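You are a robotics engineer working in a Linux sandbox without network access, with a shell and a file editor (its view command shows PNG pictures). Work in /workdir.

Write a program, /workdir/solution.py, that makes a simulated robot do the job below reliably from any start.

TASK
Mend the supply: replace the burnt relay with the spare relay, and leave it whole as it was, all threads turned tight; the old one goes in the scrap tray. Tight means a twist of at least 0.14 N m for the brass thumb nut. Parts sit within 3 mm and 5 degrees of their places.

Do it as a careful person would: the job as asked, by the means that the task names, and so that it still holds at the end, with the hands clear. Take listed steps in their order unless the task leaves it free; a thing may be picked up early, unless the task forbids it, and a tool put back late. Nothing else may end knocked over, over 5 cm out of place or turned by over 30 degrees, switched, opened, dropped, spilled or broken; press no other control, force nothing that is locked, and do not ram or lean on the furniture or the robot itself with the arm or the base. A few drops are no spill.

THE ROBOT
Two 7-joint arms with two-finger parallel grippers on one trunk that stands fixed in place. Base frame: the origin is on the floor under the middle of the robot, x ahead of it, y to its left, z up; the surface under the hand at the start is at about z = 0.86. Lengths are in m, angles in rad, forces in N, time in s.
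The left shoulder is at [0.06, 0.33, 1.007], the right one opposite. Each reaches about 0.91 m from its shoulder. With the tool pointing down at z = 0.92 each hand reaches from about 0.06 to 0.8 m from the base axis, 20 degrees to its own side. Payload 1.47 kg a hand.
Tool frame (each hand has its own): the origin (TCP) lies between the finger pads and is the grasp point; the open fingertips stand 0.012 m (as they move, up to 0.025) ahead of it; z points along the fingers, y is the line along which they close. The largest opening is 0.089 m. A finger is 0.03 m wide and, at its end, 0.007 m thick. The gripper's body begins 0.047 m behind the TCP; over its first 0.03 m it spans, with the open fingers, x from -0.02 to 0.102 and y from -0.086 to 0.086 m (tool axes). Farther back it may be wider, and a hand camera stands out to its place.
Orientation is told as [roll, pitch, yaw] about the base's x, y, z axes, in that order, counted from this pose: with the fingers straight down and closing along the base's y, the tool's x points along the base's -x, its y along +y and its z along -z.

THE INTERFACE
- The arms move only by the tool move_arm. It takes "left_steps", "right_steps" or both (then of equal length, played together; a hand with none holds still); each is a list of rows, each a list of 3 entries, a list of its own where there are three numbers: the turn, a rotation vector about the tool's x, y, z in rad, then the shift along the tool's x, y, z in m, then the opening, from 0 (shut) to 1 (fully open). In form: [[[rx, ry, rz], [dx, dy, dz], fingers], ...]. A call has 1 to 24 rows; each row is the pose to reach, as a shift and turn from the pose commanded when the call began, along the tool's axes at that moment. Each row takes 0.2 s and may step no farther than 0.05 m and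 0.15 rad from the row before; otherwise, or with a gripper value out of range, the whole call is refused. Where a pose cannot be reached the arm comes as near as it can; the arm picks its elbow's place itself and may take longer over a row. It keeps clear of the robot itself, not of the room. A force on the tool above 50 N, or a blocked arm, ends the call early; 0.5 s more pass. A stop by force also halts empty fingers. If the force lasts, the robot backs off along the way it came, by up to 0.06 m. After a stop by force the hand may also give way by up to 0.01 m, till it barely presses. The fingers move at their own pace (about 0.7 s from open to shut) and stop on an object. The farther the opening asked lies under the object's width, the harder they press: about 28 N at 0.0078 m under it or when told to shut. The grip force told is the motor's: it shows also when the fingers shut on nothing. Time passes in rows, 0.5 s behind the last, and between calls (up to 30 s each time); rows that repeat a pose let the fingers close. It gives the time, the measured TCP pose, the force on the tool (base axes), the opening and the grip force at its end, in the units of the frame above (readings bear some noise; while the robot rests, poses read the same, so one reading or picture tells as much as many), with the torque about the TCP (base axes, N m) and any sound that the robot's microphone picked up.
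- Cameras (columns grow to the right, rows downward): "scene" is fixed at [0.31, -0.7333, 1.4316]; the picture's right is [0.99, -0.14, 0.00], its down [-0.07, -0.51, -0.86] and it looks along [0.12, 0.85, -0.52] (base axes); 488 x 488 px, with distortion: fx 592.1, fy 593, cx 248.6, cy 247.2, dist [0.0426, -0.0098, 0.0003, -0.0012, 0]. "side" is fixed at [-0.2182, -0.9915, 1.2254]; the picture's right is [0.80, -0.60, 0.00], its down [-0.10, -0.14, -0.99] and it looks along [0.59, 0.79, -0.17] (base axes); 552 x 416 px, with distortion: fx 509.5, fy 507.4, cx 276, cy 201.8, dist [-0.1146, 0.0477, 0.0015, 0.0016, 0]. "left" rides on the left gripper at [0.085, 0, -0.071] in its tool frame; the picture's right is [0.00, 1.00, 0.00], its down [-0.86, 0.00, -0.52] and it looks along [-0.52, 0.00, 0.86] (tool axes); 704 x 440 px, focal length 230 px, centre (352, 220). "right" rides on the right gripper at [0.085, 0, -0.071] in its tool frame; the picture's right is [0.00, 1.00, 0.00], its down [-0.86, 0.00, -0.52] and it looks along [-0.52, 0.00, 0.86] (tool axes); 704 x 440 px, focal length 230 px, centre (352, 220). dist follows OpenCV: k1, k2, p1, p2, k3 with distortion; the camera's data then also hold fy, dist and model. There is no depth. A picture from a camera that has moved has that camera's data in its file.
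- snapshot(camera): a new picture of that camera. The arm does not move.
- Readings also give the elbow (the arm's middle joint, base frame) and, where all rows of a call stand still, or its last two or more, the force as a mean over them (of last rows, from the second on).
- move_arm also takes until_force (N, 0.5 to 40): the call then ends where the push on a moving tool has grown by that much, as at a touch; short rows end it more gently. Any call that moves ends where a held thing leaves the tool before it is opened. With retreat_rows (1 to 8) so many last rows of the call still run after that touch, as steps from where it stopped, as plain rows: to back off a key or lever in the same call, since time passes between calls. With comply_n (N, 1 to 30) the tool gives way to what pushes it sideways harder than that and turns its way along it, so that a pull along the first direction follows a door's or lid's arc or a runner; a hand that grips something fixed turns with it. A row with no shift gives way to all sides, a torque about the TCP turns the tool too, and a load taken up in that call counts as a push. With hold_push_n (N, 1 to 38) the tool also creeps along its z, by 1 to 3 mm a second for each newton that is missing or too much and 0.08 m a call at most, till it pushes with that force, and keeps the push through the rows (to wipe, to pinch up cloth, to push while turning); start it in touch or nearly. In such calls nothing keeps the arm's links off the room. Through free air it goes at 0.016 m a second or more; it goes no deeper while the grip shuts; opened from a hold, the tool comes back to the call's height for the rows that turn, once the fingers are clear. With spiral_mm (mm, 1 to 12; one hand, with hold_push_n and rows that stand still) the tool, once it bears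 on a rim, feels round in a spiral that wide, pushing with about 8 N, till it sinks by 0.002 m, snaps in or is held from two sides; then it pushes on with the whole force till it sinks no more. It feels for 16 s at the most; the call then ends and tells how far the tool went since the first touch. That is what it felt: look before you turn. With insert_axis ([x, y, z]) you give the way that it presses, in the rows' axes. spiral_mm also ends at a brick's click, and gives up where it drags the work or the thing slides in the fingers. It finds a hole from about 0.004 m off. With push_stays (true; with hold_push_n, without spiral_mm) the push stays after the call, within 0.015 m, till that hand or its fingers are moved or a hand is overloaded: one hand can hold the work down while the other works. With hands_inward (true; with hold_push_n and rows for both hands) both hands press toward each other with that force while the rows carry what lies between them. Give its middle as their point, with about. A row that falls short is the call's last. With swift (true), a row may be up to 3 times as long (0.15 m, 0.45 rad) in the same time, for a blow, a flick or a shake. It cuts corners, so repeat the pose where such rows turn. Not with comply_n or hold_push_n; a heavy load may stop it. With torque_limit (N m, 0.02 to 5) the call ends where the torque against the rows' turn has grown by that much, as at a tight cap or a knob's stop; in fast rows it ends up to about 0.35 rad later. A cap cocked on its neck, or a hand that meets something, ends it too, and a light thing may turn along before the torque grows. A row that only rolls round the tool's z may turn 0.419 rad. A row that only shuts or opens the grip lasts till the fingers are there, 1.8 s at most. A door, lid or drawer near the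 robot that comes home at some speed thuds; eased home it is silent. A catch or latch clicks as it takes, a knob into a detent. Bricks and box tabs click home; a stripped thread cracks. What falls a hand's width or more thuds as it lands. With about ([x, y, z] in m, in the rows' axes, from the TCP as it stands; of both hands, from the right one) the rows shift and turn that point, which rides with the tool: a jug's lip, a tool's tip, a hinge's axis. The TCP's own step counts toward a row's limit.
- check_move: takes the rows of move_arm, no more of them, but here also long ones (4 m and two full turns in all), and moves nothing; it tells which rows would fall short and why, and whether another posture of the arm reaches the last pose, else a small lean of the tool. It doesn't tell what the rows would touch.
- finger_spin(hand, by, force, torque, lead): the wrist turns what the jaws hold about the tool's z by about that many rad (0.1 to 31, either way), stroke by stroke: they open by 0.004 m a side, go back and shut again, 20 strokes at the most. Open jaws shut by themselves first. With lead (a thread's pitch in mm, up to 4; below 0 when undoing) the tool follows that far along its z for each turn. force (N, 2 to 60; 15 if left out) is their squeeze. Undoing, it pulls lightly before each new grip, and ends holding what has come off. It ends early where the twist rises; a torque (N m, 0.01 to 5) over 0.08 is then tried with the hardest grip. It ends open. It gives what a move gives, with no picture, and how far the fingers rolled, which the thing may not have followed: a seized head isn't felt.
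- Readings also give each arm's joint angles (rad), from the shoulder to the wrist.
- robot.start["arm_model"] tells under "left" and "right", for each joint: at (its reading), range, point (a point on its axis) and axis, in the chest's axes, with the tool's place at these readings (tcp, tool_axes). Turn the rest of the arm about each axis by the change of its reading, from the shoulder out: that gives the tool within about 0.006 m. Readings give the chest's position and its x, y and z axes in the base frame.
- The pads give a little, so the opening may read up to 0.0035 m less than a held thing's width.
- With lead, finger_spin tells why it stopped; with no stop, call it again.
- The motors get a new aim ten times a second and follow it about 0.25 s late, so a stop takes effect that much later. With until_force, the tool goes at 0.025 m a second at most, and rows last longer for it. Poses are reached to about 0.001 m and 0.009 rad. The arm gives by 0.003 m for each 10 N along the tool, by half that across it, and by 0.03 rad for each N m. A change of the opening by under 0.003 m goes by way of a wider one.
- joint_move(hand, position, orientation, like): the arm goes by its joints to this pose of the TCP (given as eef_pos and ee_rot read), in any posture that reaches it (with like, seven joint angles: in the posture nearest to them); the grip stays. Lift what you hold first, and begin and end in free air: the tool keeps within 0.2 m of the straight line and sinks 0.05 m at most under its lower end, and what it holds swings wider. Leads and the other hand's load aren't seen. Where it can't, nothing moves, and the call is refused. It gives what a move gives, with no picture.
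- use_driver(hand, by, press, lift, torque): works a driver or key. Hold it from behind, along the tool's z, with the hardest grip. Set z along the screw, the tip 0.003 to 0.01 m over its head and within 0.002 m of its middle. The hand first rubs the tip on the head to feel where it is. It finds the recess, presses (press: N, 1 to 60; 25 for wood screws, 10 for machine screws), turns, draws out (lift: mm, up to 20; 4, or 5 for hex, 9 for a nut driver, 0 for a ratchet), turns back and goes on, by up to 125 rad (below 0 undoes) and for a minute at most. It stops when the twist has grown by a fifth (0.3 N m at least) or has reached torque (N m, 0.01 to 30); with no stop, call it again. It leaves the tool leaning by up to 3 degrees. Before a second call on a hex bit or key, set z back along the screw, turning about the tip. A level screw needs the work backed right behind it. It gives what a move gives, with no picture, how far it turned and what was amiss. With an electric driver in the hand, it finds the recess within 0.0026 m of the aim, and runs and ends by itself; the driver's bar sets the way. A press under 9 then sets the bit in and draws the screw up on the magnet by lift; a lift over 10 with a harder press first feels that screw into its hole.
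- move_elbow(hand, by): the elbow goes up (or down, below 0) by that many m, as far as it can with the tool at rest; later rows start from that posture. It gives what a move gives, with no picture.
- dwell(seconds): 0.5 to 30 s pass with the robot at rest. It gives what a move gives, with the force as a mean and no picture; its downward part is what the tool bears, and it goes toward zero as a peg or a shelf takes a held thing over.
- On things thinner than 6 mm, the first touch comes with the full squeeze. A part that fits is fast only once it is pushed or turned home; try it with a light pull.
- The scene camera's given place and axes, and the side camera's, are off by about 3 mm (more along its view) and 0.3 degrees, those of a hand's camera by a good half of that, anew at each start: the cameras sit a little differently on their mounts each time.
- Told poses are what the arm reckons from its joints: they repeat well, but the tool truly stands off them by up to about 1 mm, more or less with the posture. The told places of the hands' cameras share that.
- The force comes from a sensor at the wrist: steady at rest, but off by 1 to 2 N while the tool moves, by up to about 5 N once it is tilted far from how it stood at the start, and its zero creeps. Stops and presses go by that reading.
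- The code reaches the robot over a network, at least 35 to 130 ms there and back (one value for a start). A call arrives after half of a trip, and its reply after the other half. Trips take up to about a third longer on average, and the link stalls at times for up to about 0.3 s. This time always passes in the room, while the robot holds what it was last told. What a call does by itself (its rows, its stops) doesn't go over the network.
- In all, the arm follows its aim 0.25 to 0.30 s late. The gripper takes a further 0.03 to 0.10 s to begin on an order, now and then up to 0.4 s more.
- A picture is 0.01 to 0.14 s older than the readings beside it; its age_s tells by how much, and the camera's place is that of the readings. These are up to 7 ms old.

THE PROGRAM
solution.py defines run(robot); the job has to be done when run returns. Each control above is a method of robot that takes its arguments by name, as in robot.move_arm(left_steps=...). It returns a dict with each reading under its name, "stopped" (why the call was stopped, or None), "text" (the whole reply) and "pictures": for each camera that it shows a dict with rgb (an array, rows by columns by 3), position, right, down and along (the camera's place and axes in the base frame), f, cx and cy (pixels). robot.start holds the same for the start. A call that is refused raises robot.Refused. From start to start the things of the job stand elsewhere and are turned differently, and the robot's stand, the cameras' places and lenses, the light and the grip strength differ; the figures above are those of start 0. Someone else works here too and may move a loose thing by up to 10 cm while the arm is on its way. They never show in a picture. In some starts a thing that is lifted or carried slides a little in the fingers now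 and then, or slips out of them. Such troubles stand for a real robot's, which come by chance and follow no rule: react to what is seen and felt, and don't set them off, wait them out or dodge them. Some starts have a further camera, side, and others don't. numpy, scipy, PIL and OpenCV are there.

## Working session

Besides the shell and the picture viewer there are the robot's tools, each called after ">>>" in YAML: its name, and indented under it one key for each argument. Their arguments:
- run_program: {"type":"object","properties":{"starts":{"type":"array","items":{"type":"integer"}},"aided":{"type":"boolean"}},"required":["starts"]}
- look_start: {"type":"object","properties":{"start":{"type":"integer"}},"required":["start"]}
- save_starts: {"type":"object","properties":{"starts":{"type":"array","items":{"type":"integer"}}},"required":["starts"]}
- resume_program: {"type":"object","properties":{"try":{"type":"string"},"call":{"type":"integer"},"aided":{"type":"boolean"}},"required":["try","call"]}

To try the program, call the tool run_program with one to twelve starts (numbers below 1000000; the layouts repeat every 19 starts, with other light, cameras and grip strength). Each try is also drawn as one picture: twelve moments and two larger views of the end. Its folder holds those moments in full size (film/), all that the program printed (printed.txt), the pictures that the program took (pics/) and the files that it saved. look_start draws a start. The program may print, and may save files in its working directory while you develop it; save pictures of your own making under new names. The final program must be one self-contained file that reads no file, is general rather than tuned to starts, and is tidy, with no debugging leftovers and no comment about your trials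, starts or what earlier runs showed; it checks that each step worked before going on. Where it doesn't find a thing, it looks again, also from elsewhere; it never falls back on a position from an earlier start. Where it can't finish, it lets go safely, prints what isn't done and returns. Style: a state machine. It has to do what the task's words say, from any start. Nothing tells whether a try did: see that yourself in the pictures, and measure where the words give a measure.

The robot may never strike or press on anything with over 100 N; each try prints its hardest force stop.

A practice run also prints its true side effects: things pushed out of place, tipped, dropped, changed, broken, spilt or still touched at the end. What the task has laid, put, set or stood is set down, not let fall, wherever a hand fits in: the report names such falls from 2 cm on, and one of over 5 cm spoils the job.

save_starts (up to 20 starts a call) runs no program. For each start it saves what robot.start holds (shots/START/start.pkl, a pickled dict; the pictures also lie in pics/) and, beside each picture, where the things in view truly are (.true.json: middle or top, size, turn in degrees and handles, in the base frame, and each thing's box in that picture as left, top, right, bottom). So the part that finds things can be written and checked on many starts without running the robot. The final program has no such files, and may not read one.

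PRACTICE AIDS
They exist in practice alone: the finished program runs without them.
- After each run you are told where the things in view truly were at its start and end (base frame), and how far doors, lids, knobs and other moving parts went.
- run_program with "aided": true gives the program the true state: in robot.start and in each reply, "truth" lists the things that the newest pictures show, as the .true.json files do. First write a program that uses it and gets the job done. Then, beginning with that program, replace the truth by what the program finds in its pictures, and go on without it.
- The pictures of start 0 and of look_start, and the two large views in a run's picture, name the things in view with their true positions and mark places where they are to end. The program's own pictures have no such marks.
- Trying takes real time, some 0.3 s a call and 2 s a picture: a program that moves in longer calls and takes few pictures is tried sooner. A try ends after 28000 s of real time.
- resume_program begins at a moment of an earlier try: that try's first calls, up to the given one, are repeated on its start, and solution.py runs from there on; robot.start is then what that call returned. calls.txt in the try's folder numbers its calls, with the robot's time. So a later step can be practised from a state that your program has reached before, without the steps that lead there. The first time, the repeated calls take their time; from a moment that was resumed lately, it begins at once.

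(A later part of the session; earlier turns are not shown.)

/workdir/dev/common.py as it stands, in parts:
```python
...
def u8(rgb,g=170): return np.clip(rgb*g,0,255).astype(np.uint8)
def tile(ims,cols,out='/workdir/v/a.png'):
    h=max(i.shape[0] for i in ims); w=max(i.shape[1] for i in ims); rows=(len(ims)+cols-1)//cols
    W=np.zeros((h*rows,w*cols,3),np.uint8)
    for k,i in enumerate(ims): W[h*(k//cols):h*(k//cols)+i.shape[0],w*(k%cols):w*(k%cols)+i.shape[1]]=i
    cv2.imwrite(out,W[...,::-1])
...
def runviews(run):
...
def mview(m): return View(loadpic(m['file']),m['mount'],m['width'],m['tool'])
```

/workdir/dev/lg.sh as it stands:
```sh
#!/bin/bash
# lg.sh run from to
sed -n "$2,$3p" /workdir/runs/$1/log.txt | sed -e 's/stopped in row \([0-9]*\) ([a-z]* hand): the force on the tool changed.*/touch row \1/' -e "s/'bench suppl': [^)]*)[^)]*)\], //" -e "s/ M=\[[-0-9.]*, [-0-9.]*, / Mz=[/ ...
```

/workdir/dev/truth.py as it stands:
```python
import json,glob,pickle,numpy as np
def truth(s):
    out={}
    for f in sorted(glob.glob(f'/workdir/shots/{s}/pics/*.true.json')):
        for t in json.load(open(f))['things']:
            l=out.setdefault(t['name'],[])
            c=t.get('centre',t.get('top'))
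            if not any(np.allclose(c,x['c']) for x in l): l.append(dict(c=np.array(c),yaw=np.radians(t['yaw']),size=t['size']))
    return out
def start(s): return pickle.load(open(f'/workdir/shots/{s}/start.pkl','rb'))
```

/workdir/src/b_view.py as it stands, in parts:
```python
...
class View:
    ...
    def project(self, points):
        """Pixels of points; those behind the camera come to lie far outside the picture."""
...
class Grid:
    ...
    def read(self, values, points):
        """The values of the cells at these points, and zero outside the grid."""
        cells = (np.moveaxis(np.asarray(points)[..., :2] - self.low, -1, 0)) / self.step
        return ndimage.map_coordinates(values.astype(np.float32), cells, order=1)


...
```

>>> run_program:
  starts: [69,70,71,72,73,74,75,76,77,78,79,80]
  aided: true

```text
start 69: the program ran to its end; ended at 809 s after 499 calls; force stops 0; side effects: none; picture: runs/037_start69/film.png
truly, at the start (base frame, m): bench supply case middle [0.645, 0.107, 0.898], turned -105.0 degrees; supply cover middle [0.653, 0.105, 0.935], turned -105.0 degrees; spare relay middle [0.628, -0.198, 0.881], turned -42.0 degrees; brass thumb nut middle [0.675, 0.188, 0.933], turned -105.0 degrees; brass thumb nut middle [0.631, 0.022, 0.933], turned -105.0 degrees; scrap top [0.549, 0.33, 0.864], turned -90.0 degrees; scrap tray middle [0.549, 0.33, 0.875], turned -90.0 degrees
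truly, at the end (base frame, m): bench supply case middle [0.643, 0.107, 0.898], turned -106.0 degrees; supply cover middle [0.651, 0.104, 0.935], turned -106.0 degrees; spare relay middle [0.641, 0.07, 0.894], turned -106.0 degrees; brass thumb nut middle [0.674, 0.187, 0.933], turned 28.0 degrees; brass thumb nut middle [0.627, 0.022, 0.933], turned 82.0 degrees; burnt relay middle [0.549, 0.33, 0.885], turned -135.0 degrees; scrap top [0.549, 0.33, 0.864], turned -90.0 degrees; scrap tray middle [0.549, 0.33, 0.875], turned -90.0 degrees
t=630.1 A nut is on its seat and bears a twist of 0.21 N m.
t=789.1 A nut is on its seat and bears a twist of 0.23 N m.
t=808.5 The supply is mended.

start 70: the program ran to its end; ended at 712 s after 426 calls; force stops 0; side effects: none; picture: runs/037_start70/film.png
truly, at the start (base frame, m): bench supply case middle [0.581, -0.181, 0.898], turned -113.0 degrees; supply cover middle [0.589, -0.184, 0.935], turned -113.0 degrees; spare relay middle [0.434, -0.318, 0.881], turned -94.0 degrees; brass thumb nut middle [0.622, -0.105, 0.933], turned -113.0 degrees; brass thumb nut middle [0.555, -0.263, 0.933], turned -113.0 degrees; scrap top [0.499, 0.13, 0.864], turned -90.0 degrees; scrap tray middle [0.499, 0.13, 0.875], turned -90.0 degrees
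truly, at the end (base frame, m): bench supply case middle [0.581, -0.181, 0.898], turned -113.0 degrees; supply cover middle [0.589, -0.185, 0.935], turned -113.0 degrees; spare relay middle [0.574, -0.217, 0.894], turned -112.0 degrees; brass thumb nut middle [0.622, -0.105, 0.933], turned 116.0 degrees; brass thumb nut middle [0.555, -0.264, 0.933], turned 78.0 degrees; burnt relay middle [0.5, 0.129, 0.885], turned -90.0 degrees; scrap top [0.499, 0.13, 0.864], turned -90.0 degrees
t=545.0 A nut is on its seat and bears a twist of 0.20 N m.
t=693.8 A nut is on its seat and bears a twist of 0.22 N m.
t=712.3 The supply is mended.

start 71: the program ran to its end; ended at 722 s after 457 calls; force stops 0; side effects: none; picture: runs/037_start71/film.png
truly, at the start (base frame, m): bench supply case middle [0.503, 0.031, 0.898], turned -68.0 degrees; supply cover middle [0.51, 0.033, 0.935], turned -68.0 degrees; spare relay middle [0.492, -0.117, 0.881], turned 98.0 degrees; brass thumb nut middle [0.479, 0.113, 0.933], turned -68.0 degrees; brass thumb nut middle [0.542, -0.047, 0.933], turned -68.0 degrees; burnt relay middle [0.523, 0.0, 0.894], turned -68.0 degrees; scrap top [0.449, 0.23, 0.864], turned -90.0 degrees; scrap tray middle [0.449, 0.23, 0.875], turned -90.0 degrees
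truly, at the end (base frame, m): bench supply case middle [0.503, 0.03, 0.898], turned -68.0 degrees; supply cover middle [0.511, 0.033, 0.935], turned -68.0 degrees; spare relay middle [0.524, 0.0, 0.894], turned 112.0 degrees; brass thumb nut middle [0.478, 0.113, 0.933], turned -174.0 degrees; brass thumb nut middle [0.542, -0.047, 0.933], turned 122.0 degrees; burnt relay middle [0.451, 0.232, 0.885], turned -44.0 degrees; scrap top [0.449, 0.23, 0.864], turned -90.0 degrees; scrap tray middle [0.449, 0.23, 0.875], turned -90.0 degrees
t=558.8 A nut is on its seat and bears a twist of 0.21 N m.
t=702.5 A nut is on its seat and bears a twist of 0.27 N m.
t=721.5 The supply is mended.

start 72: the program ran to its end; ended at 796 s after 474 calls; force stops 0; side effects: none; picture: runs/037_start72/film.png
truly, at the start (base frame, m): bench supply case middle [0.465, -0.158, 0.898], turned -51.0 degrees; supply cover middle [0.471, -0.153, 0.935], turned -51.0 degrees; spare relay middle [0.433, -0.361, 0.881], turned -58.0 degrees; brass thumb nut middle [0.417, -0.086, 0.933], turned -51.0 degrees; brass thumb nut middle [0.526, -0.219, 0.933], turned -51.0 degrees; burnt relay middle [0.494, -0.181, 0.894], turned -51.0 degrees; scrap top [0.449, 0.13, 0.864], turned -90.0 degrees; scrap tray middle [0.449, 0.13, 0.875], turned -90.0 degrees
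truly, at the end (base frame, m): bench supply case middle [0.463, -0.159, 0.898], turned -52.0 degrees; supply cover middle [0.47, -0.154, 0.935], turned -52.0 degrees; spare relay middle [0.492, -0.183, 0.894], turned -52.0 degrees; brass thumb nut middle [0.417, -0.086, 0.933], turned -165.0 degrees; brass thumb nut middle [0.523, -0.222, 0.933], turned 113.0 degrees; burnt relay middle [0.448, 0.132, 0.885], turned 0.0 degrees; scrap top [0.449, 0.13, 0.864], turned -90.0 degrees
t=366.2 FIT_COVER: the cover is not where it was.
t=631.4 A nut is on its seat and bears a twist of 0.21 N m.
t=776.9 A nut is on its seat and bears a twist of 0.26 N m.
t=796.1 The supply is mended.

start 73: the program ran to its end; ended at 820 s after 473 calls; force stops 0; side effects: none; picture: runs/037_start73/film.png
truly, at the start (base frame, m): bench supply case middle [0.528, 0.025, 0.898], turned -60.0 degrees; supply cover middle [0.535, 0.029, 0.935], turned -60.0 degrees; spare relay middle [0.619, -0.222, 0.881], turned -117.0 degrees; brass thumb nut middle [0.492, 0.103, 0.933], turned -60.0 degrees; brass thumb nut middle [0.577, -0.046, 0.933], turned -60.0 degrees; burnt relay middle [0.552, -0.003, 0.894], turned -60.0 degrees; scrap top [0.499, 0.33, 0.864], turned -90.0 degrees; scrap tray middle [0.499, 0.33, 0.875], turned -90.0 degrees
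truly, at the end (base frame, m): bench supply case middle [0.526, 0.024, 0.898], turned -61.0 degrees; supply cover middle [0.532, 0.029, 0.935], turned -62.0 degrees; spare relay middle [0.551, -0.004, 0.895], turned -61.0 degrees; brass thumb nut middle [0.492, 0.104, 0.933], turned -168.0 degrees; brass thumb nut middle [0.574, -0.047, 0.933], turned 89.0 degrees; burnt relay middle [0.497, 0.33, 0.885], turned -45.0 degrees; scrap top [0.499, 0.33, 0.864], turned -90.0 degrees; scrap tray middle [0.499, 0.33, 0.875], turned -90.0 degrees
t=377.7 PLUG_SPARE: the spare relay is not seen to be home.
t=622.2 A nut is on its seat and bears a twist of 0.20 N m.
t=800.4 A nut is on its seat and bears a twist of 0.28 N m.
t=819.7 The supply is mended.

start 74: the program ran to its end; ended at 753 s after 449 calls; force stops 0; side effects: none; picture: runs/037_start74/film.png
truly, at the start (base frame, m): bench supply case middle [0.543, -0.058, 0.898], turned -111.0 degrees; supply cover middle [0.55, -0.061, 0.935], turned -111.0 degrees; spare relay middle [0.579, -0.277, 0.881], turned -13.0 degrees; brass thumb nut middle [0.581, 0.019, 0.933], turned -111.0 degrees; brass thumb nut middle [0.519, -0.142, 0.933], turned -111.0 degrees; scrap top [0.499, 0.23, 0.864], turned -90.0 degrees; scrap tray middle [0.499, 0.23, 0.875], turned -90.0 degrees
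truly, at the end (base frame, m): bench supply case middle [0.541, -0.057, 0.898], turned -113.0 degrees; supply cover middle [0.549, -0.06, 0.935], turned -113.0 degrees; spare relay middle [0.535, -0.094, 0.894], turned -113.0 degrees; brass thumb nut middle [0.582, 0.019, 0.933], turned 141.0 degrees; brass thumb nut middle [0.516, -0.14, 0.933], turned 114.0 degrees; burnt relay middle [0.497, 0.233, 0.885], turned -135.0 degrees; scrap top [0.499, 0.23, 0.864], turned -90.0 degrees; scrap tray middle [0.499, 0.23, 0.875], turned -90.0 degrees
t=584.0 A nut is on its seat and bears a twist of 0.24 N m.
t=733.8 A nut is on its seat and bears a twist of 0.25 N m.
t=752.5 The supply is mended.

start 75: the program ran to its end; ended at 978 s after 612 calls; force stops 0; side effects: none; picture: runs/037_start75/film.png
truly, at the start (base frame, m): bench supply case middle [0.48, -0.033, 0.898], turned -80.0 degrees; supply cover middle [0.488, -0.031, 0.935], turned -80.0 degrees; spare relay middle [0.418, -0.2, 0.881], turned 167.0 degrees; brass thumb nut middle [0.473, 0.053, 0.933], turned -80.0 degrees; brass thumb nut middle [0.503, -0.116, 0.933], turned -80.0 degrees; scrap top [0.399, 0.18, 0.864], turned -90.0 degrees; scrap tray middle [0.399, 0.18, 0.875], turned -90.0 degrees
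truly, at the end (base frame, m): bench supply case middle [0.479, -0.033, 0.898], turned -80.0 degrees; supply cover middle [0.488, -0.031, 0.935], turned -80.0 degrees; spare relay middle [0.494, -0.067, 0.894], turned 100.0 degrees; brass thumb nut middle [0.473, 0.053, 0.933], turned 116.0 degrees; brass thumb nut middle [0.502, -0.117, 0.933], turned 113.0 degrees; burnt relay middle [0.399, 0.181, 0.885], turned -45.0 degrees; scrap top [0.399, 0.18, 0.864], turned -90.0 degrees; scrap tray middle [0.399, 0.18, 0.875], turned -90.0 degrees
t=408.3 START_NUT: the nut slipped out of the fingers.
t=616.8 START_NUT: the fingers did not close on the nut.
t=807.6 A nut is on its seat and bears a twist of 0.20 N m.
t=960.0 A nut is on its seat and bears a twist of 0.22 N m.
t=977.7 The supply is mended.

start 76: the program ran to its end; ended at 796 s after 466 calls; force stops 0; side effects: none; picture: runs/037_start76/film.png
truly, at the start (base frame, m): bench supply case middle [0.492, -0.072, 0.898], turned -112.0 degrees; supply cover middle [0.499, -0.075, 0.935], turned -112.0 degrees; spare relay middle [0.47, -0.222, 0.881], turned 164.0 degrees; brass thumb nut middle [0.531, 0.005, 0.933], turned -112.0 degrees; brass thumb nut middle [0.467, -0.155, 0.933], turned -112.0 degrees; scrap top [0.399, 0.13, 0.864], turned -90.0 degrees; scrap tray middle [0.399, 0.13, 0.875], turned -90.0 degrees
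truly, at the end (base frame, m): bench supply case middle [0.49, -0.073, 0.898], turned -112.0 degrees; supply cover middle [0.498, -0.076, 0.935], turned -112.0 degrees; spare relay middle [0.485, -0.109, 0.894], turned 68.0 degrees; brass thumb nut middle [0.53, 0.004, 0.933], turned 141.0 degrees; brass thumb nut middle [0.466, -0.156, 0.933], turned 116.0 degrees; burnt relay middle [0.399, 0.125, 0.885], turned -90.0 degrees; scrap top [0.399, 0.13, 0.864], turned -90.0 degrees
t=571.0 A nut is on its seat and bears a twist of 0.21 N m.
t=597.3 START_NUT: the fingers did not close on the nut.
t=778.2 A nut is on its seat and bears a twist of 0.24 N m.
t=796.2 The supply is mended.

start 77: the program ran to its end; ended at 784 s after 455 calls; force stops 0; side effects: none; picture: runs/037_start77/film.png
truly, at the start (base frame, m): bench supply case middle [0.553, 0.047, 0.898], turned -97.0 degrees; supply cover middle [0.561, 0.046, 0.935], turned -97.0 degrees; spare relay middle [0.547, 0.198, 0.881], turned -158.0 degrees; brass thumb nut middle [0.571, 0.132, 0.933], turned -97.0 degrees; brass thumb nut middle [0.551, -0.039, 0.933], turned -97.0 degrees; scrap top [0.449, 0.33, 0.864], turned -90.0 degrees; scrap tray middle [0.449, 0.33, 0.875], turned -90.0 degrees
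truly, at the end (base frame, m): bench supply case middle [0.551, 0.047, 0.898], turned -97.0 degrees; supply cover middle [0.558, 0.046, 0.935], turned -97.0 degrees; spare relay middle [0.555, 0.01, 0.894], turned -98.0 degrees; brass thumb nut middle [0.569, 0.131, 0.933], turned 41.0 degrees; brass thumb nut middle [0.548, -0.039, 0.933], turned 153.0 degrees; burnt relay middle [0.449, 0.33, 0.885], turned -45.0 degrees; scrap top [0.449, 0.33, 0.864], turned -90.0 degrees; scrap tray middle [0.449, 0.33, 0.875], turned -90.0 degrees
t=591.7 A nut is on its seat and bears a twist of 0.22 N m.
t=769.2 A nut is on its seat and bears a twist of 0.26 N m.
t=783.6 The supply is mended.

start 78: the program ran to its end; ended at 1198 s after 730 calls; force stops 0; side effects: none; picture: runs/037_start78/film.png
truly, at the start (base frame, m): bench supply case middle [0.64, -0.042, 0.898], turned -104.0 degrees; supply cover middle [0.647, -0.044, 0.935], turned -104.0 degrees; spare relay middle [0.674, -0.328, 0.881], turned -143.0 degrees; brass thumb nut middle [0.668, 0.039, 0.933], turned -104.0 degrees; brass thumb nut middle [0.627, -0.128, 0.933], turned -104.0 degrees; scrap top [0.599, 0.18, 0.864], turned -90.0 degrees; scrap tray middle [0.599, 0.18, 0.875], turned -90.0 degrees
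truly, at the end (base frame, m): bench supply case middle [0.639, -0.042, 0.898], turned -104.0 degrees; supply cover middle [0.647, -0.044, 0.935], turned -104.0 degrees; spare relay middle [0.638, -0.079, 0.894], turned -103.0 degrees; brass thumb nut middle [0.667, 0.039, 0.933], turned 108.0 degrees; brass thumb nut middle [0.626, -0.128, 0.933], turned 123.0 degrees; burnt relay middle [0.599, 0.179, 0.885], turned -89.0 degrees; scrap top [0.599, 0.18, 0.864], turned -90.0 degrees
t=240.4 PARK_NUT: the nut slipped out of the fingers.
t=602.3 A nut is on its seat and bears a twist of 0.26 N m.
t=795.9 START_NUT: the nut slipped out of the fingers.
t=1181.7 A nut is on its seat and bears a twist of 0.26 N m.
t=1197.9 The supply is mended.

start 79: the program ran to its end; ended at 752 s after 398 calls; force stops 0; side effects: none; picture: runs/037_start79/film.png
truly, at the start (base frame, m): bench supply case middle [0.584, 0.032, 0.898], turned -85.0 degrees; supply cover middle [0.592, 0.033, 0.935], turned -85.0 degrees; spare relay middle [0.607, -0.161, 0.881], turned 65.0 degrees; brass thumb nut middle [0.585, 0.118, 0.933], turned -85.0 degrees; brass thumb nut middle [0.599, -0.053, 0.933], turned -85.0 degrees; burnt relay middle [0.595, -0.003, 0.894], turned -85.0 degrees; scrap top [0.549, 0.28, 0.864], turned -90.0 degrees; scrap tray middle [0.549, 0.28, 0.875], turned -90.0 degrees
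truly, at the end (base frame, m): bench supply case middle [0.583, 0.032, 0.898], turned -85.0 degrees; supply cover middle [0.55, -0.3, 0.871], turned -41.0 degrees; spare relay middle [0.549, 0.112, 0.888], turned 89.0 degrees; brass thumb nut middle [0.438, 0.146, 0.866], turned 148.0 degrees; brass thumb nut middle [0.469, -0.124, 0.866], turned -155.0 degrees; burnt relay middle [0.549, 0.28, 0.885], turned -45.0 degrees; scrap top [0.549, 0.28, 0.864], turned -90.0 degrees; scrap tray middle [0.549, 0.28, 0.875], turned -90.0 degrees
t=282.5 PARK_NUT: the nut slipped out of the fingers.
t=428.3 PLUG_SPARE: the spare relay slipped out of the fingers.
t=497.7 PLUG_SPARE: something is in the hand's way.
t=558.5 PLUG_SPARE: something is in the hand's way.
t=627.7 PLUG_SPARE: something is in the hand's way.
t=692.0 PLUG_SPARE: something is in the hand's way.
t=751.9 Not done: the spare relay is not plugged in; the cover is not on; a thumb nut is not tight.

start 80: the program ran to its end; ended at 738 s after 459 calls; force stops 0; side effects: none; picture: runs/037_start80/film.png
truly, at the start (base frame, m): bench supply case middle [0.611, -0.101, 0.898], turned -84.0 degrees; supply cover middle [0.618, -0.1, 0.935], turned -84.0 degrees; spare relay middle [0.393, 0.01, 0.881], turned 107.0 degrees; brass thumb nut middle [0.609, -0.015, 0.933], turned -84.0 degrees; brass thumb nut middle [0.628, -0.186, 0.933], turned -84.0 degrees; scrap top [0.499, 0.28, 0.864], turned -90.0 degrees; scrap tray middle [0.499, 0.28, 0.875], turned -90.0 degrees
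truly, at the end (base frame, m): bench supply case middle [0.61, -0.102, 0.898], turned -84.0 degrees; supply cover middle [0.619, -0.1, 0.935], turned -84.0 degrees; spare relay middle [0.622, -0.137, 0.894], turned 96.0 degrees; brass thumb nut middle [0.609, -0.015, 0.933], turned 171.0 degrees; brass thumb nut middle [0.628, -0.186, 0.933], turned 87.0 degrees; burnt relay middle [0.5, 0.282, 0.885], turned -135.0 degrees; scrap top [0.499, 0.28, 0.864], turned -90.0 degrees; scrap tray middle [0.499, 0.28, 0.875], turned -90.0 degrees
t=574.2 A nut is on its seat and bears a twist of 0.21 N m.
t=718.7 A nut is on its seat and bears a twist of 0.23 N m.
t=737.7 The supply is mended.
```

```bash
cd /workdir; grep -n "===" runs/037_start79/log.txt | tail -16; dev/lg.sh 037_start79 1 2000 200 | awk '/=== PLUG_SPARE/{c++} c>=1' | grep -v "SNAP\|joint" | head -75
```

```text
161:=== RECOVER nut t=282.5 call 153
177:=== LIFT_COVER cover t=298.8 call 170
195:=== PARK_COVER cover t=330.4 call 186
211:=== FIND_SOCKET None t=347.2 call 198
217:=== PULL_RELAY burnt relay t=353.6 call 203
237:=== SCRAP_RELAY burnt relay t=382.2 call 220
250:=== PLUG_SPARE spare relay t=399.2 call 232
276:=== RECOVER spare relay t=428.3 call 255
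294:=== PLUG_SPARE spare relay t=453.9 call 275
307:=== RECOVER spare relay t=497.7 call 284
325:=== PLUG_SPARE spare relay t=518.3 call 304
338:=== RECOVER spare relay t=558.5 call 313
356:=== PLUG_SPARE spare relay t=582.4 call 333
369:=== RECOVER spare relay t=627.7 call 342
387:=== PLUG_SPARE spare relay t=648.4 call 362
400:=== RECOVER spare relay t=692.0 call 371
=== PLUG_SPARE spare relay t=399.2 call 232
    grasp spare relay right [0.0000 0.0000 0.0470 yaw 180.00 tilt 0.00] clear 64.5
  236 t=404.7 move_ r {n: 1, rz: 0.0, d: [0.0, 0.0, 0.0], o: np.float64(42.0)} p=[0.3997, -0.3396, 1.27] r=[-0.002, -0.005, 0.716] F=[0.5, 0.1, 0.3] Mz=[-0.01] w=0.0425 g=0.0
    near THE_SPARE from [0.6062 -0.1623 0.8600 yaw -114.48 tilt 0.00] -> [0.6068 -0.1624 0.8600 yaw -115.83 tilt 0.00] s=1.00 n=56 d=0.22
  242 t=412.8 move_ r {until_force: 6.0, n: 6, rz: 0.025, d: [-0.1, -0.8, 28.3], o: np.float64(42.0)} p=[0.6072, -0.1624, 0.9569] r=[0.003, 0.002, 1.119] F=[0.3, 0.1, 0.4] Mz=[0.0] w=0.0425 g=0.0
    near THE_SPARE from [0.6068 -0.1624 0.8600 yaw -115.83 tilt 0.00] -> [0.6071 -0.1623 0.8600 yaw -115.48 tilt 0.00] s=0.99 n=56 d=0.20
  245 t=416.6 move_ r {until_force: 6.0, n: 10, rz: -0.007, d: [-0.0, 0.0, 45.1], o: np.float64(42.0)} p=[0.607, -0.1621, 0.9112] r=[0.004, 0.002, 1.127] F=[0.3, 0.2, 0.4] Mz=[-0.01] w=0.0425 g=0.0
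  246 t=417.4 move_ r {n: 1, rz: 0.001, d: [0.1, -0.1, 0.2], o: np.float64(42.0)} p=[0.6067, -0.1625, 0.9118] r=[-0.005, -0.007, 1.128] F=[0.0, 0.2, 0.3] Mz=[-0.01] w=0.0425 g=0.0
  247 t=418.2 move_ r {n: 1, rz: 0.002, d: [-0.3, -0.2, 2.8], o: np.float64(42.0)} p=[0.6067, -0.1627, 0.9078] r=[0.003, 0.003, 1.126] F=[0.0, 0.1, 0.2] Mz=[-0.01] w=0.0425 g=0.0
  248 t=419.0 move_ r {n: 1, rz: -0.0, d: [-0.5, -0.1, 0.8], o: np.float64(42.0)} p=[0.6073, -0.162, 0.9077] r=[0.003, 0.003, 1.127] F=[0.3, 0.3, 0.4] Mz=[-0.01] w=0.0425 g=0.0
  249 t=420.0 move_ r {n: 1, rz: 0.0, d: [0.0, 0.0, 0.0], o: 0.0} p=[0.6075, -0.1622, 0.9076] r=[0.0, 0.003, 1.126] F=[0.2, 0.0, 0.8] Mz=[-0.01] w=0.0281 g=28.3
  250 t=422.4 move_ r {until_force: 9.0, n: 9, rz: 0.0, d: [0.1, -0.0, -18.0], o: 0.0} p=[0.6076, -0.1621, 0.9258] r=[0.0, 0.003, 1.126] F=[0.4, 0.0, -0.1] Mz=[-0.02] w=0.0281 g=28.3
  251 t=423.8 move_ r {n: 3, rz: 0.0, d: [0.2, -0.0, -74.8], o: 0.0} p=[0.6072, -0.1621, 1.0003] r=[0.002, 0.003, 1.126] F=[0.3, 0.4, -0.1] Mz=[-0.02] w=0.0281 g=28.4
      > heard: thud
  255 t=428.3 move_ r {n: 1, rz: 0.0, d: [0.0, 0.0, 0.0], o: 35.0} p=[0.5928, 0.032, 1.01] r=[0.0, -0.002, 1.651] F=[0.6, 0.3, 0.2] Mz=[-0.01] w=0.0349 g=0.1
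PLUG_SPARE: the spare relay slipped out of the fingers.
=== RECOVER spare relay t=428.3 call 255
  263 t=439.9 move_ r {n: 1, rz: 0.0, d: [0.0, 0.0, 0.0], o: 35.0} p=[0.5727, 0.0187, 1.0999] r=[0.002, -0.002, -1.243] F=[0.5, 0.2, 0.3] Mz=[-0.02] w=0.0349 g=0.1
    lying_at s=0.96 n=118
    examine spare relay [0.55  0.11  0.895] -> [0.5495 0.1109 0.9083 yaw -91.92 tilt 0.00]
    locate spare relay -> [0.5495 0.1109 0.9083 yaw -91.92 tilt 0.00] centre [0.5495 0.1109 0.8843] axis [-0.  0. -1.]
=== PLUG_SPARE spare relay t=453.9 call 275
    grasp spare relay right [-0.0000 -0.0090 0.0110 yaw -90.00 tilt 0.00] clear -6.6
  276 t=484.8 move_ r {n: 1, rz: 0.0, d: [0.0, 0.0, 0.0], o: np.float64(35.0)} p=[0.55, 0.0895, 1.0051] r=[-0.002, 0.002, 1.571] F=[0.2, 0.5, 0.3] Mz=[-0.01] w=0.0349 g=0.0
    near THE_SPARE from [0.5495 0.1109 0.9083 yaw -91.92 tilt 0.00] -> [0.5493 0.1108 0.9083 yaw -92.03 tilt 0.00] s=1.00 n=22 d=0.38
  280 t=494.2 move_ r {until_force: 6.0, n: 8, rz: 0.0, d: [0.5, -0.2, 37.4], o: np.float64(35.0)} p=[0.5398, 0.1111, 0.9486] r=[-0.002, 0.0, -0.035] F=[0.8, 0.5, 2.5] Mz=[-0.01] w=0.0349 g=0.0
    near THE_SPARE from [0.5493 0.1108 0.9083 yaw -92.03 tilt 0.00] -> [0.5490 0.1104 0.9083 yaw -90.17 tilt 0.00] s=1.00 n=18 d=0.35
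  283 t=496.5 move_ r {until_force: 6.0, n: 10, rz: -0.032, d: [-0.2, -0.5, 46.2], o: np.float64(35.0)} p=[0.5397, 0.1112, 0.9485] r=[-0.003, -0.002, -0.035] F=[0.1, -0.4, 2.1] Mz=[0.0] w=0.0353 g=0.9
      > touch row 3
  284 t=497.7 move_ r {n: 2, rz: 0.0, d: [-0.1, -0.0, -36.5], o: np.float64(35.0)} p=[0.54, 0.1111, 0.9843] r=[-0.002, -0.002, -0.026] F=[0.4, 0.3, 0.6] Mz=[-0.01] w=0.0349 g=0.0
PLUG_SPARE: something is in the hands way.
=== RECOVER spare relay t=497.7 call 284
  292 t=504.4 move_ r {n: 1, rz: 0.0, d: [0.0, 0.0, 0.0], o: 35.0} p=[0.5208, 0.085, 1.0998] r=[-0.002, -0.002, -1.109] F=[0.4, 0.6, 0.3] Mz=[-0.01] w=0.0349 g=0.1
    lying_at s=0.95 n=124
    examine spare relay [0.552 0.11  0.897] -> [0.5493 0.1107 0.9085 yaw -91.31 tilt 0.00]
    locate spare relay -> [0.5493 0.1107 0.9085 yaw -91.31 tilt 0.00] centre [0.5493 0.1107 0.8845] axis [-0.  0. -1.]
=== PLUG_SPARE spare relay t=518.3 call 304
    grasp spare relay right [-0.0000 -0.0090 0.0110 yaw 90.00 tilt 0.00] clear -6.6
  305 t=549.2 move_ r {n: 1, rz: 0.0, d: [0.0, 0.0, 0.0], o: np.float64(35.0)} p=[0.5524, 0.0904, 1.0051] r=[0.0, -0.003, 1.572] F=[0.1, -0.1, 0.5] Mz=[-0.01] w=0.0349 g=0.1
    near THE_SPARE from [0.5493 0.1107 0.9085 yaw -91.31 tilt 0.00] -> [0.5498 0.1107 0.9085 yaw -91.21 tilt 0.00] s=1.00 n=36 d=0.34
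  309 t=555.1 move_ r {until_force: 6.0, n: 8, rz: -0.001, d: [-0.1, -0.1, 37.9], o: np.float64(35.0)} p=[0.5399, 0.1114, 0.9484] r=[0.002, 0.0, 3.119] F=[-0.9, 0.6, 3.0] Mz=[-0.03] w=0.0353 g=0.1
    near THE_SPARE from [0.5498 0.1107 0.9085 yaw -91.21 tilt 0.00] -> [0.5500 0.1108 0.9085 yaw -90.72 tilt 0.00] s=1.00 n=30 d=0.30
  312 t=557.5 move_ r {until_force: 6.0, n: 10, rz: -0.01, d: [1.1, 0.3, 46.0], o: np.float64(35.0)} p=[0.5399, 0.1112, 0.9484] r=[0.004, 0.0, 3.119] F=[-0.2, -0.3, 2.1] Mz=[-0.01] w=0.0353 g=0.2
      > touch row 3
  313 t=558.5 move_ r {n: 2, rz: -0.0, d: [0.0, -0.0, -36.6], o: np.float64(35.0)} p=[0.5399, 0.1105, 0.9852] r=[0.0, 0.002, 3.121] F=[0.1, 0.4, 0.5] Mz=[-0.01] w=0.0349 g=0.1
PLUG_SPARE: something is in the hands way.
=== RECOVER spare relay t=558.5 call 313
  321 t=568.7 move_ r {n: 1, rz: 0.0, d: [0.0, 0.0, 0.0], o: 35.0} p=[0.5221, 0.0853, 1.1001] r=[0.0, 0.0, -1.108] F=[0.4, 0.6, 0.4] Mz=[-0.01] w=0.0349 g=0.1
    lying_at s=0.61 n=174
    examine spare relay [0.552 0.11  0.897] -> [0.5575 0.1148 0.9120 yaw 0.98 tilt 28.15]
    locate spare relay -> [0.5575 0.1148 0.9120 yaw 0.98 tilt 28.15] centre [0.5461 0.1145 0.8908] axis [-0.47 -0.01 -0.88]
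=== PLUG_SPARE spare relay t=582.4 call 333
    grasp spare relay right [0.0084 0.0000 0.0110 yaw -0.00 tilt 39.61] clear -7.2
  334 t=613.5 move_ r {n: 1, rz: 0.0, d: [0.0, 0.0, 0.0], o: np.float64(42.0)} p=[0.5524, 0.0904, 1.005] r=[-0.004, 0.0, 1.574] F=[0.5, 0.5, 0.6] Mz=[-0.03] w=0.0421 g=0.1
    near THE_SPARE from [0.5575 0.1148 0.9120 yaw 0.98 tilt 28.15] -> [0.5577 0.1140 0.9120 yaw -2.83 tilt 28.15] s=0.74 n=32 d=0.39
  338 t=622.4 move_ r {until_force: 6.0, n: 6, rz: 0.066, d: [5.3, -0.3, 28.2], o: np.float64(42.0)} p=[0.5452, 0.114, 0.9561] r=[-0.005, -0.199, -0.054] F=[0.3, 0.4, 0.6] Mz=[-0.03] w=0.0421 g=0.1
    near THE_SPARE from [0.5577 0.1140 0.9120 yaw -2.83 tilt 28.15] -> [0.5573 0.1152 0.9120 yaw 2.55 tilt 28.15] s=0.68 n=34 d=0.37
  341 t=626.3 move_ r {until_force: 6.0, n: 10, rz: -0.095, d: [9.4, 0.7, 44.3], o: np.float64(42.0)} p=[0.5456, 0.1147, 0.92] r=[-0.009, -0.2, 0.04] F=[0.8, 0.5, 1.9] Mz=[-0.02] w=0.0421 g=0.1
      > touch row 10
  342 t=627.7 move_ r {n: 3, rz: -0.0, d: [-12.9, -0.0, -63.7], o: np.float64(42.0)} p=[0.5449, 0.1152, 0.9851] r=[-0.005, -0.202, 0.038] F=[0.6, 0.5, 0.5] Mz=[-0.04] w=0.0421 g=0.0
PLUG_SPARE: something is in the hands way.
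=== RECOVER spare relay t=627.7 call 342
  350 t=634.8 move_ r {n: 1, rz: 0.0, d: [0.0, 0.0, 0.0], o: 35.0} p=[0.5231, 0.0847, 1.0998] r=[-0.002, -0.002, -1.109] F=[0.5, 0.8, 0.7] Mz=[-0.03] w=0.0349 g=0.1
    lying_at s=0.69 n=139
    examine spare relay [0.551 0.11  0.898] -> [0.5224 0.1122 0.8879 yaw -60.83 tilt 90.00]
    locate spare relay -> [0.5224 0.1122 0.8879 yaw -60.83 tilt 90.00] centre [0.5464 0.1112 0.8879] axis [ 1.   -0.04  0.  ]
=== PLUG_SPARE spare relay t=648.4 call 362
    grasp spare relay right [0.0000 -0.0168 0.0216 yaw 90.00 tilt 69.95] clear -7.4
  363 t=679.3 move_ r {n: 1, rz: 0.0, d: [0.0, 0.0, 0.0], o: np.float64(35.0)} p=[0.5512, 0.0899, 1.0052] r=[-0.004, 0.002, 1.574] F=[0.6, 0.2, 0.1] Mz=[-0.02] w=0.0349 g=0.0
    near THE_SPARE from [0.5224 0.1122 0.8879 yaw -60.83 tilt 90.00] -> NONE
  367 t=688.2 move_ r {until_force: 6.0, n: 7, rz: -0.003, d: [10.0, 0.4, 28.6], o: np.float64(35.0)} p=[0.544, 0.1116, 0.9542] r=[0.0, -0.348, -0.035] F=[-0.1, 0.2, 0.8] Mz=[-0.04] w=0.0349 g=0.0
    near THE_SPARE from [0.5224 0.1122 0.8879 yaw -60.83 tilt 90.00] -> NONE
  370 t=691.0 move_ r {until_force: 6.0, n: 9, rz: 0.007, d: [15.3, -0.2, 42.0], o: np.float64(35.0)} p=[0.5433, 0.1129, 0.9393] r=[0.002, -0.346, -0.031] F=[0.1, 4.1, -1.5] Mz=[0.03] w=0.0356 g=1.5
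      > touch row 5
  371 t=692.0 move_ r {n: 2, rz: 0.0, d: [-15.5, 0.0, -43.0], o: np.float64(35.0)} p=[0.5438, 0.111, 0.9873] r=[-0.002, -0.352, -0.038] F=[0.6, 0.6, 0.7] Mz=[-0.05] w=0.0349 g=0.1
```

View /workdir/runs/037_start79/film.png

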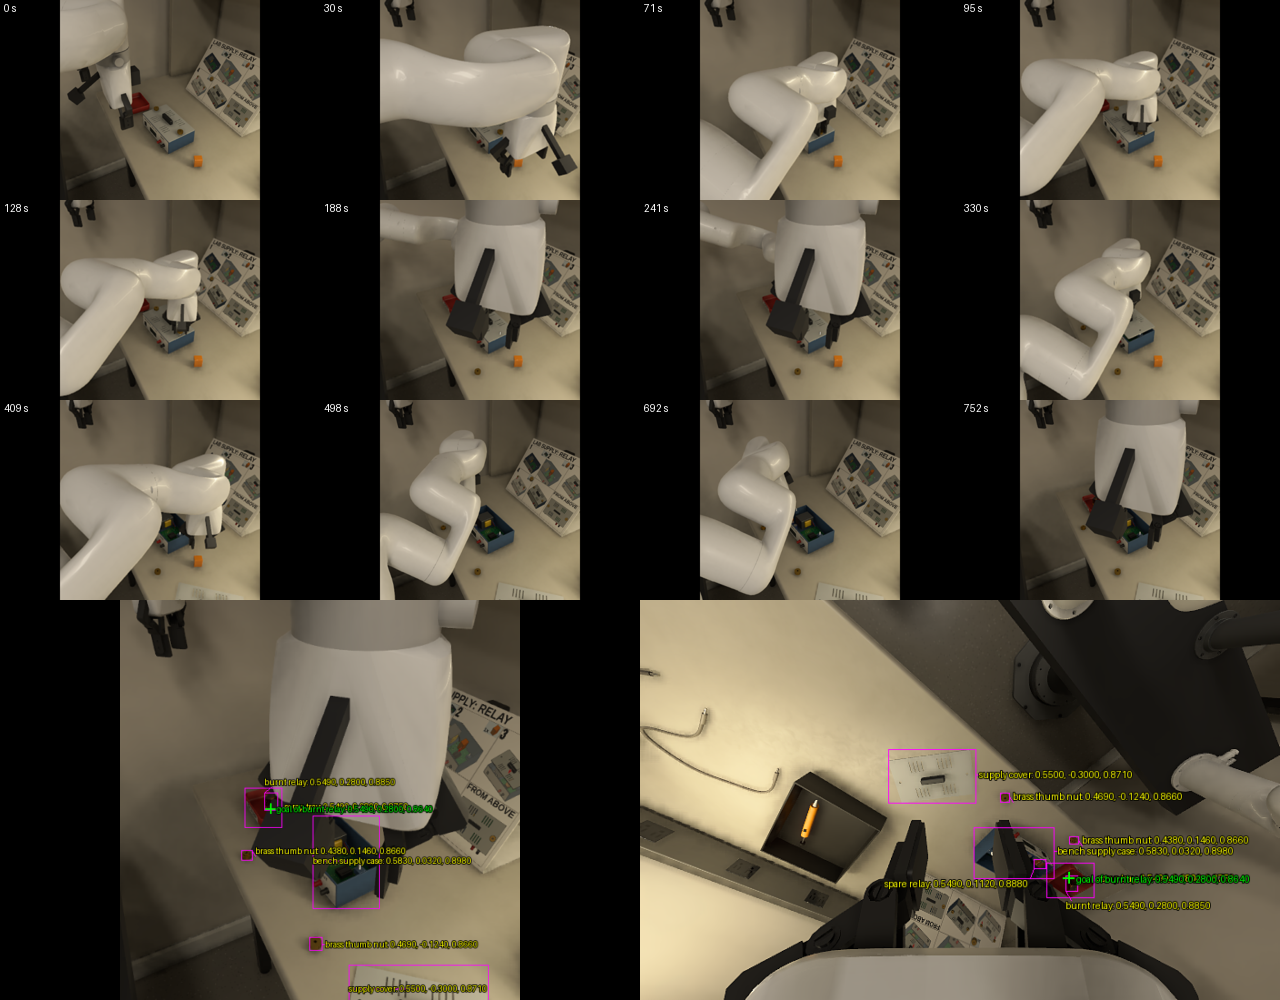

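```bash
cd /workdir; dev/lg.sh 037_start79 268 282 330 | cut -c1-330; cat > /tmp/p.py <<'E'
exec(open('/workdir/dev/common.py').read())
ms=[m for m in runviews('037_start79') if m['state']=='RECOVER' and m['part']=='spare relay'][:6]
ims=[]
for m in ms:
    v=mview(m); c=v.project(np.array([[0.56,0.085,0.9]]))[0].astype(int)
    im=u8(np.maximum(v.rgb,0)**0.7); im=np.pad(im,((100,100),(100,100),(0,0)))[c[1]+100-90:c[1]+190,c[0]+100-90:c[0]+190]
    ims.append(cv2.resize(im,None,fx=2.5,fy=2.5,interpolation=cv2.INTER_CUBIC))
tile(ims,3)
E
python3 /tmp/p.py
```

```text
  249 t=420.0 move_ r {n: 1, rz: 0.0, d: [0.0, 0.0, 0.0], o: 0.0} p=[0.6075, -0.1622, 0.9076] r=[0.0, 0.003, 1.126] F=[0.2, 0.0, 0.8] Mz=[-0.01] w=0.0281 g=28.3
  250 t=422.4 move_ r {until_force: 9.0, n: 9, rz: 0.0, d: [0.1, -0.0, -18.0], o: 0.0} p=[0.6076, -0.1621, 0.9258] r=[0.0, 0.003, 1.126] F=[0.4, 0.0, -0.1] Mz=[-0.02] w=0.0281 g=28.3
  251 t=423.8 move_ r {n: 3, rz: 0.0, d: [0.2, -0.0, -74.8], o: 0.0} p=[0.6072, -0.1621, 1.0003] r=[0.002, 0.003, 1.126] F=[0.3, 0.4, -0.1] Mz=[-0.02] w=0.0281 g=28.4
  252 t=424.9 joint r {} p=[0.5998, -0.0653, 1.0051] r=[0.004, 0.002, 1.396] F=[0.5, 0.5, 0.0] Mz=[0.0] w=0.0281 g=27.6
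  253 t=426.1 joint r {} p=[0.5928, 0.0321, 1.0102] r=[0.0, -0.002, 1.651] F=[0.6, 0.7, 0.4] Mz=[0.0] w=0.0 g=20.7
      > heard: thud
  255 t=428.3 move_ r {n: 1, rz: 0.0, d: [0.0, 0.0, 0.0], o: 35.0} p=[0.5928, 0.032, 1.01] r=[0.0, -0.002, 1.651] F=[0.6, 0.3, 0.2] Mz=[-0.01] w=0.0349 g=0.1
PLUG_SPARE: the spare relay slipped out of the fingers.
=== RECOVER spare relay t=428.3 call 255
  256 t=428.3 SNAP#31 scene truth {spare relay: [([0.549, 0.112, 0.888], 88.0, 180)], brass thumb: [([0.438, 0.146, 0.866], 148.0, 180), ([0.469, -0.124, 0.866], -155.0, 0)], burnt relay: [([0.549, 0.28, 0.885], -45.0, 0)], scrap tray: [([0.549, 0.28, 0.875], -90.0, 0)]}
  257 t=434.5 joint r {} p=[0.5725, 0.0187, 1.1001] r=[0.002, -0.002, 0.056] F=[0.5, 0.1, 0.6] Mz=[-0.01] w=0.0349 g=0.0
  259 t=435.5 SNAP#32 right truth {spare relay: [([0.549, 0.112, 0.888], 88.0, 180)], brass thumb: [([0.438, 0.146, 0.866], 148.0, 180), ([0.469, -0.124, 0.866], -155.0, 0)], burnt relay: [([0.549, 0.28, 0.885], -45.0, 0)], scrap tray: [([0.549, 0.28, 0.875], -90.0, 0)]}
  260 t=437.9 joint r {} p=[0.5732, 0.0186, 1.1] r=[0.002, -0.002, -1.245] F=[0.2, 0.3, 0.7] Mz=[-0.01] w=0.0349 g=0.1
  262 t=439.0 SNAP#33 right truth {spare relay: [([0.549, 0.112, 0.888], 88.0, 180)], brass thumb: [([0.438, 0.146, 0.866], 148.0, 180), ([0.469, -0.124, 0.866], -155.0, 0)], burnt relay: [([0.549, 0.28, 0.885], -45.0, 0)], scrap tray: [([0.549, 0.28, 0.875], -90.0, 0)]}
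  263 t=439.9 move_ r {n: 1, rz: 0.0, d: [0.0, 0.0, 0.0], o: 35.0} p=[0.5727, 0.0187, 1.0999] r=[0.002, -0.002, -1.243] F=[0.5, 0.2, 0.3] Mz=[-0.02] w=0.0349 g=0.1
```

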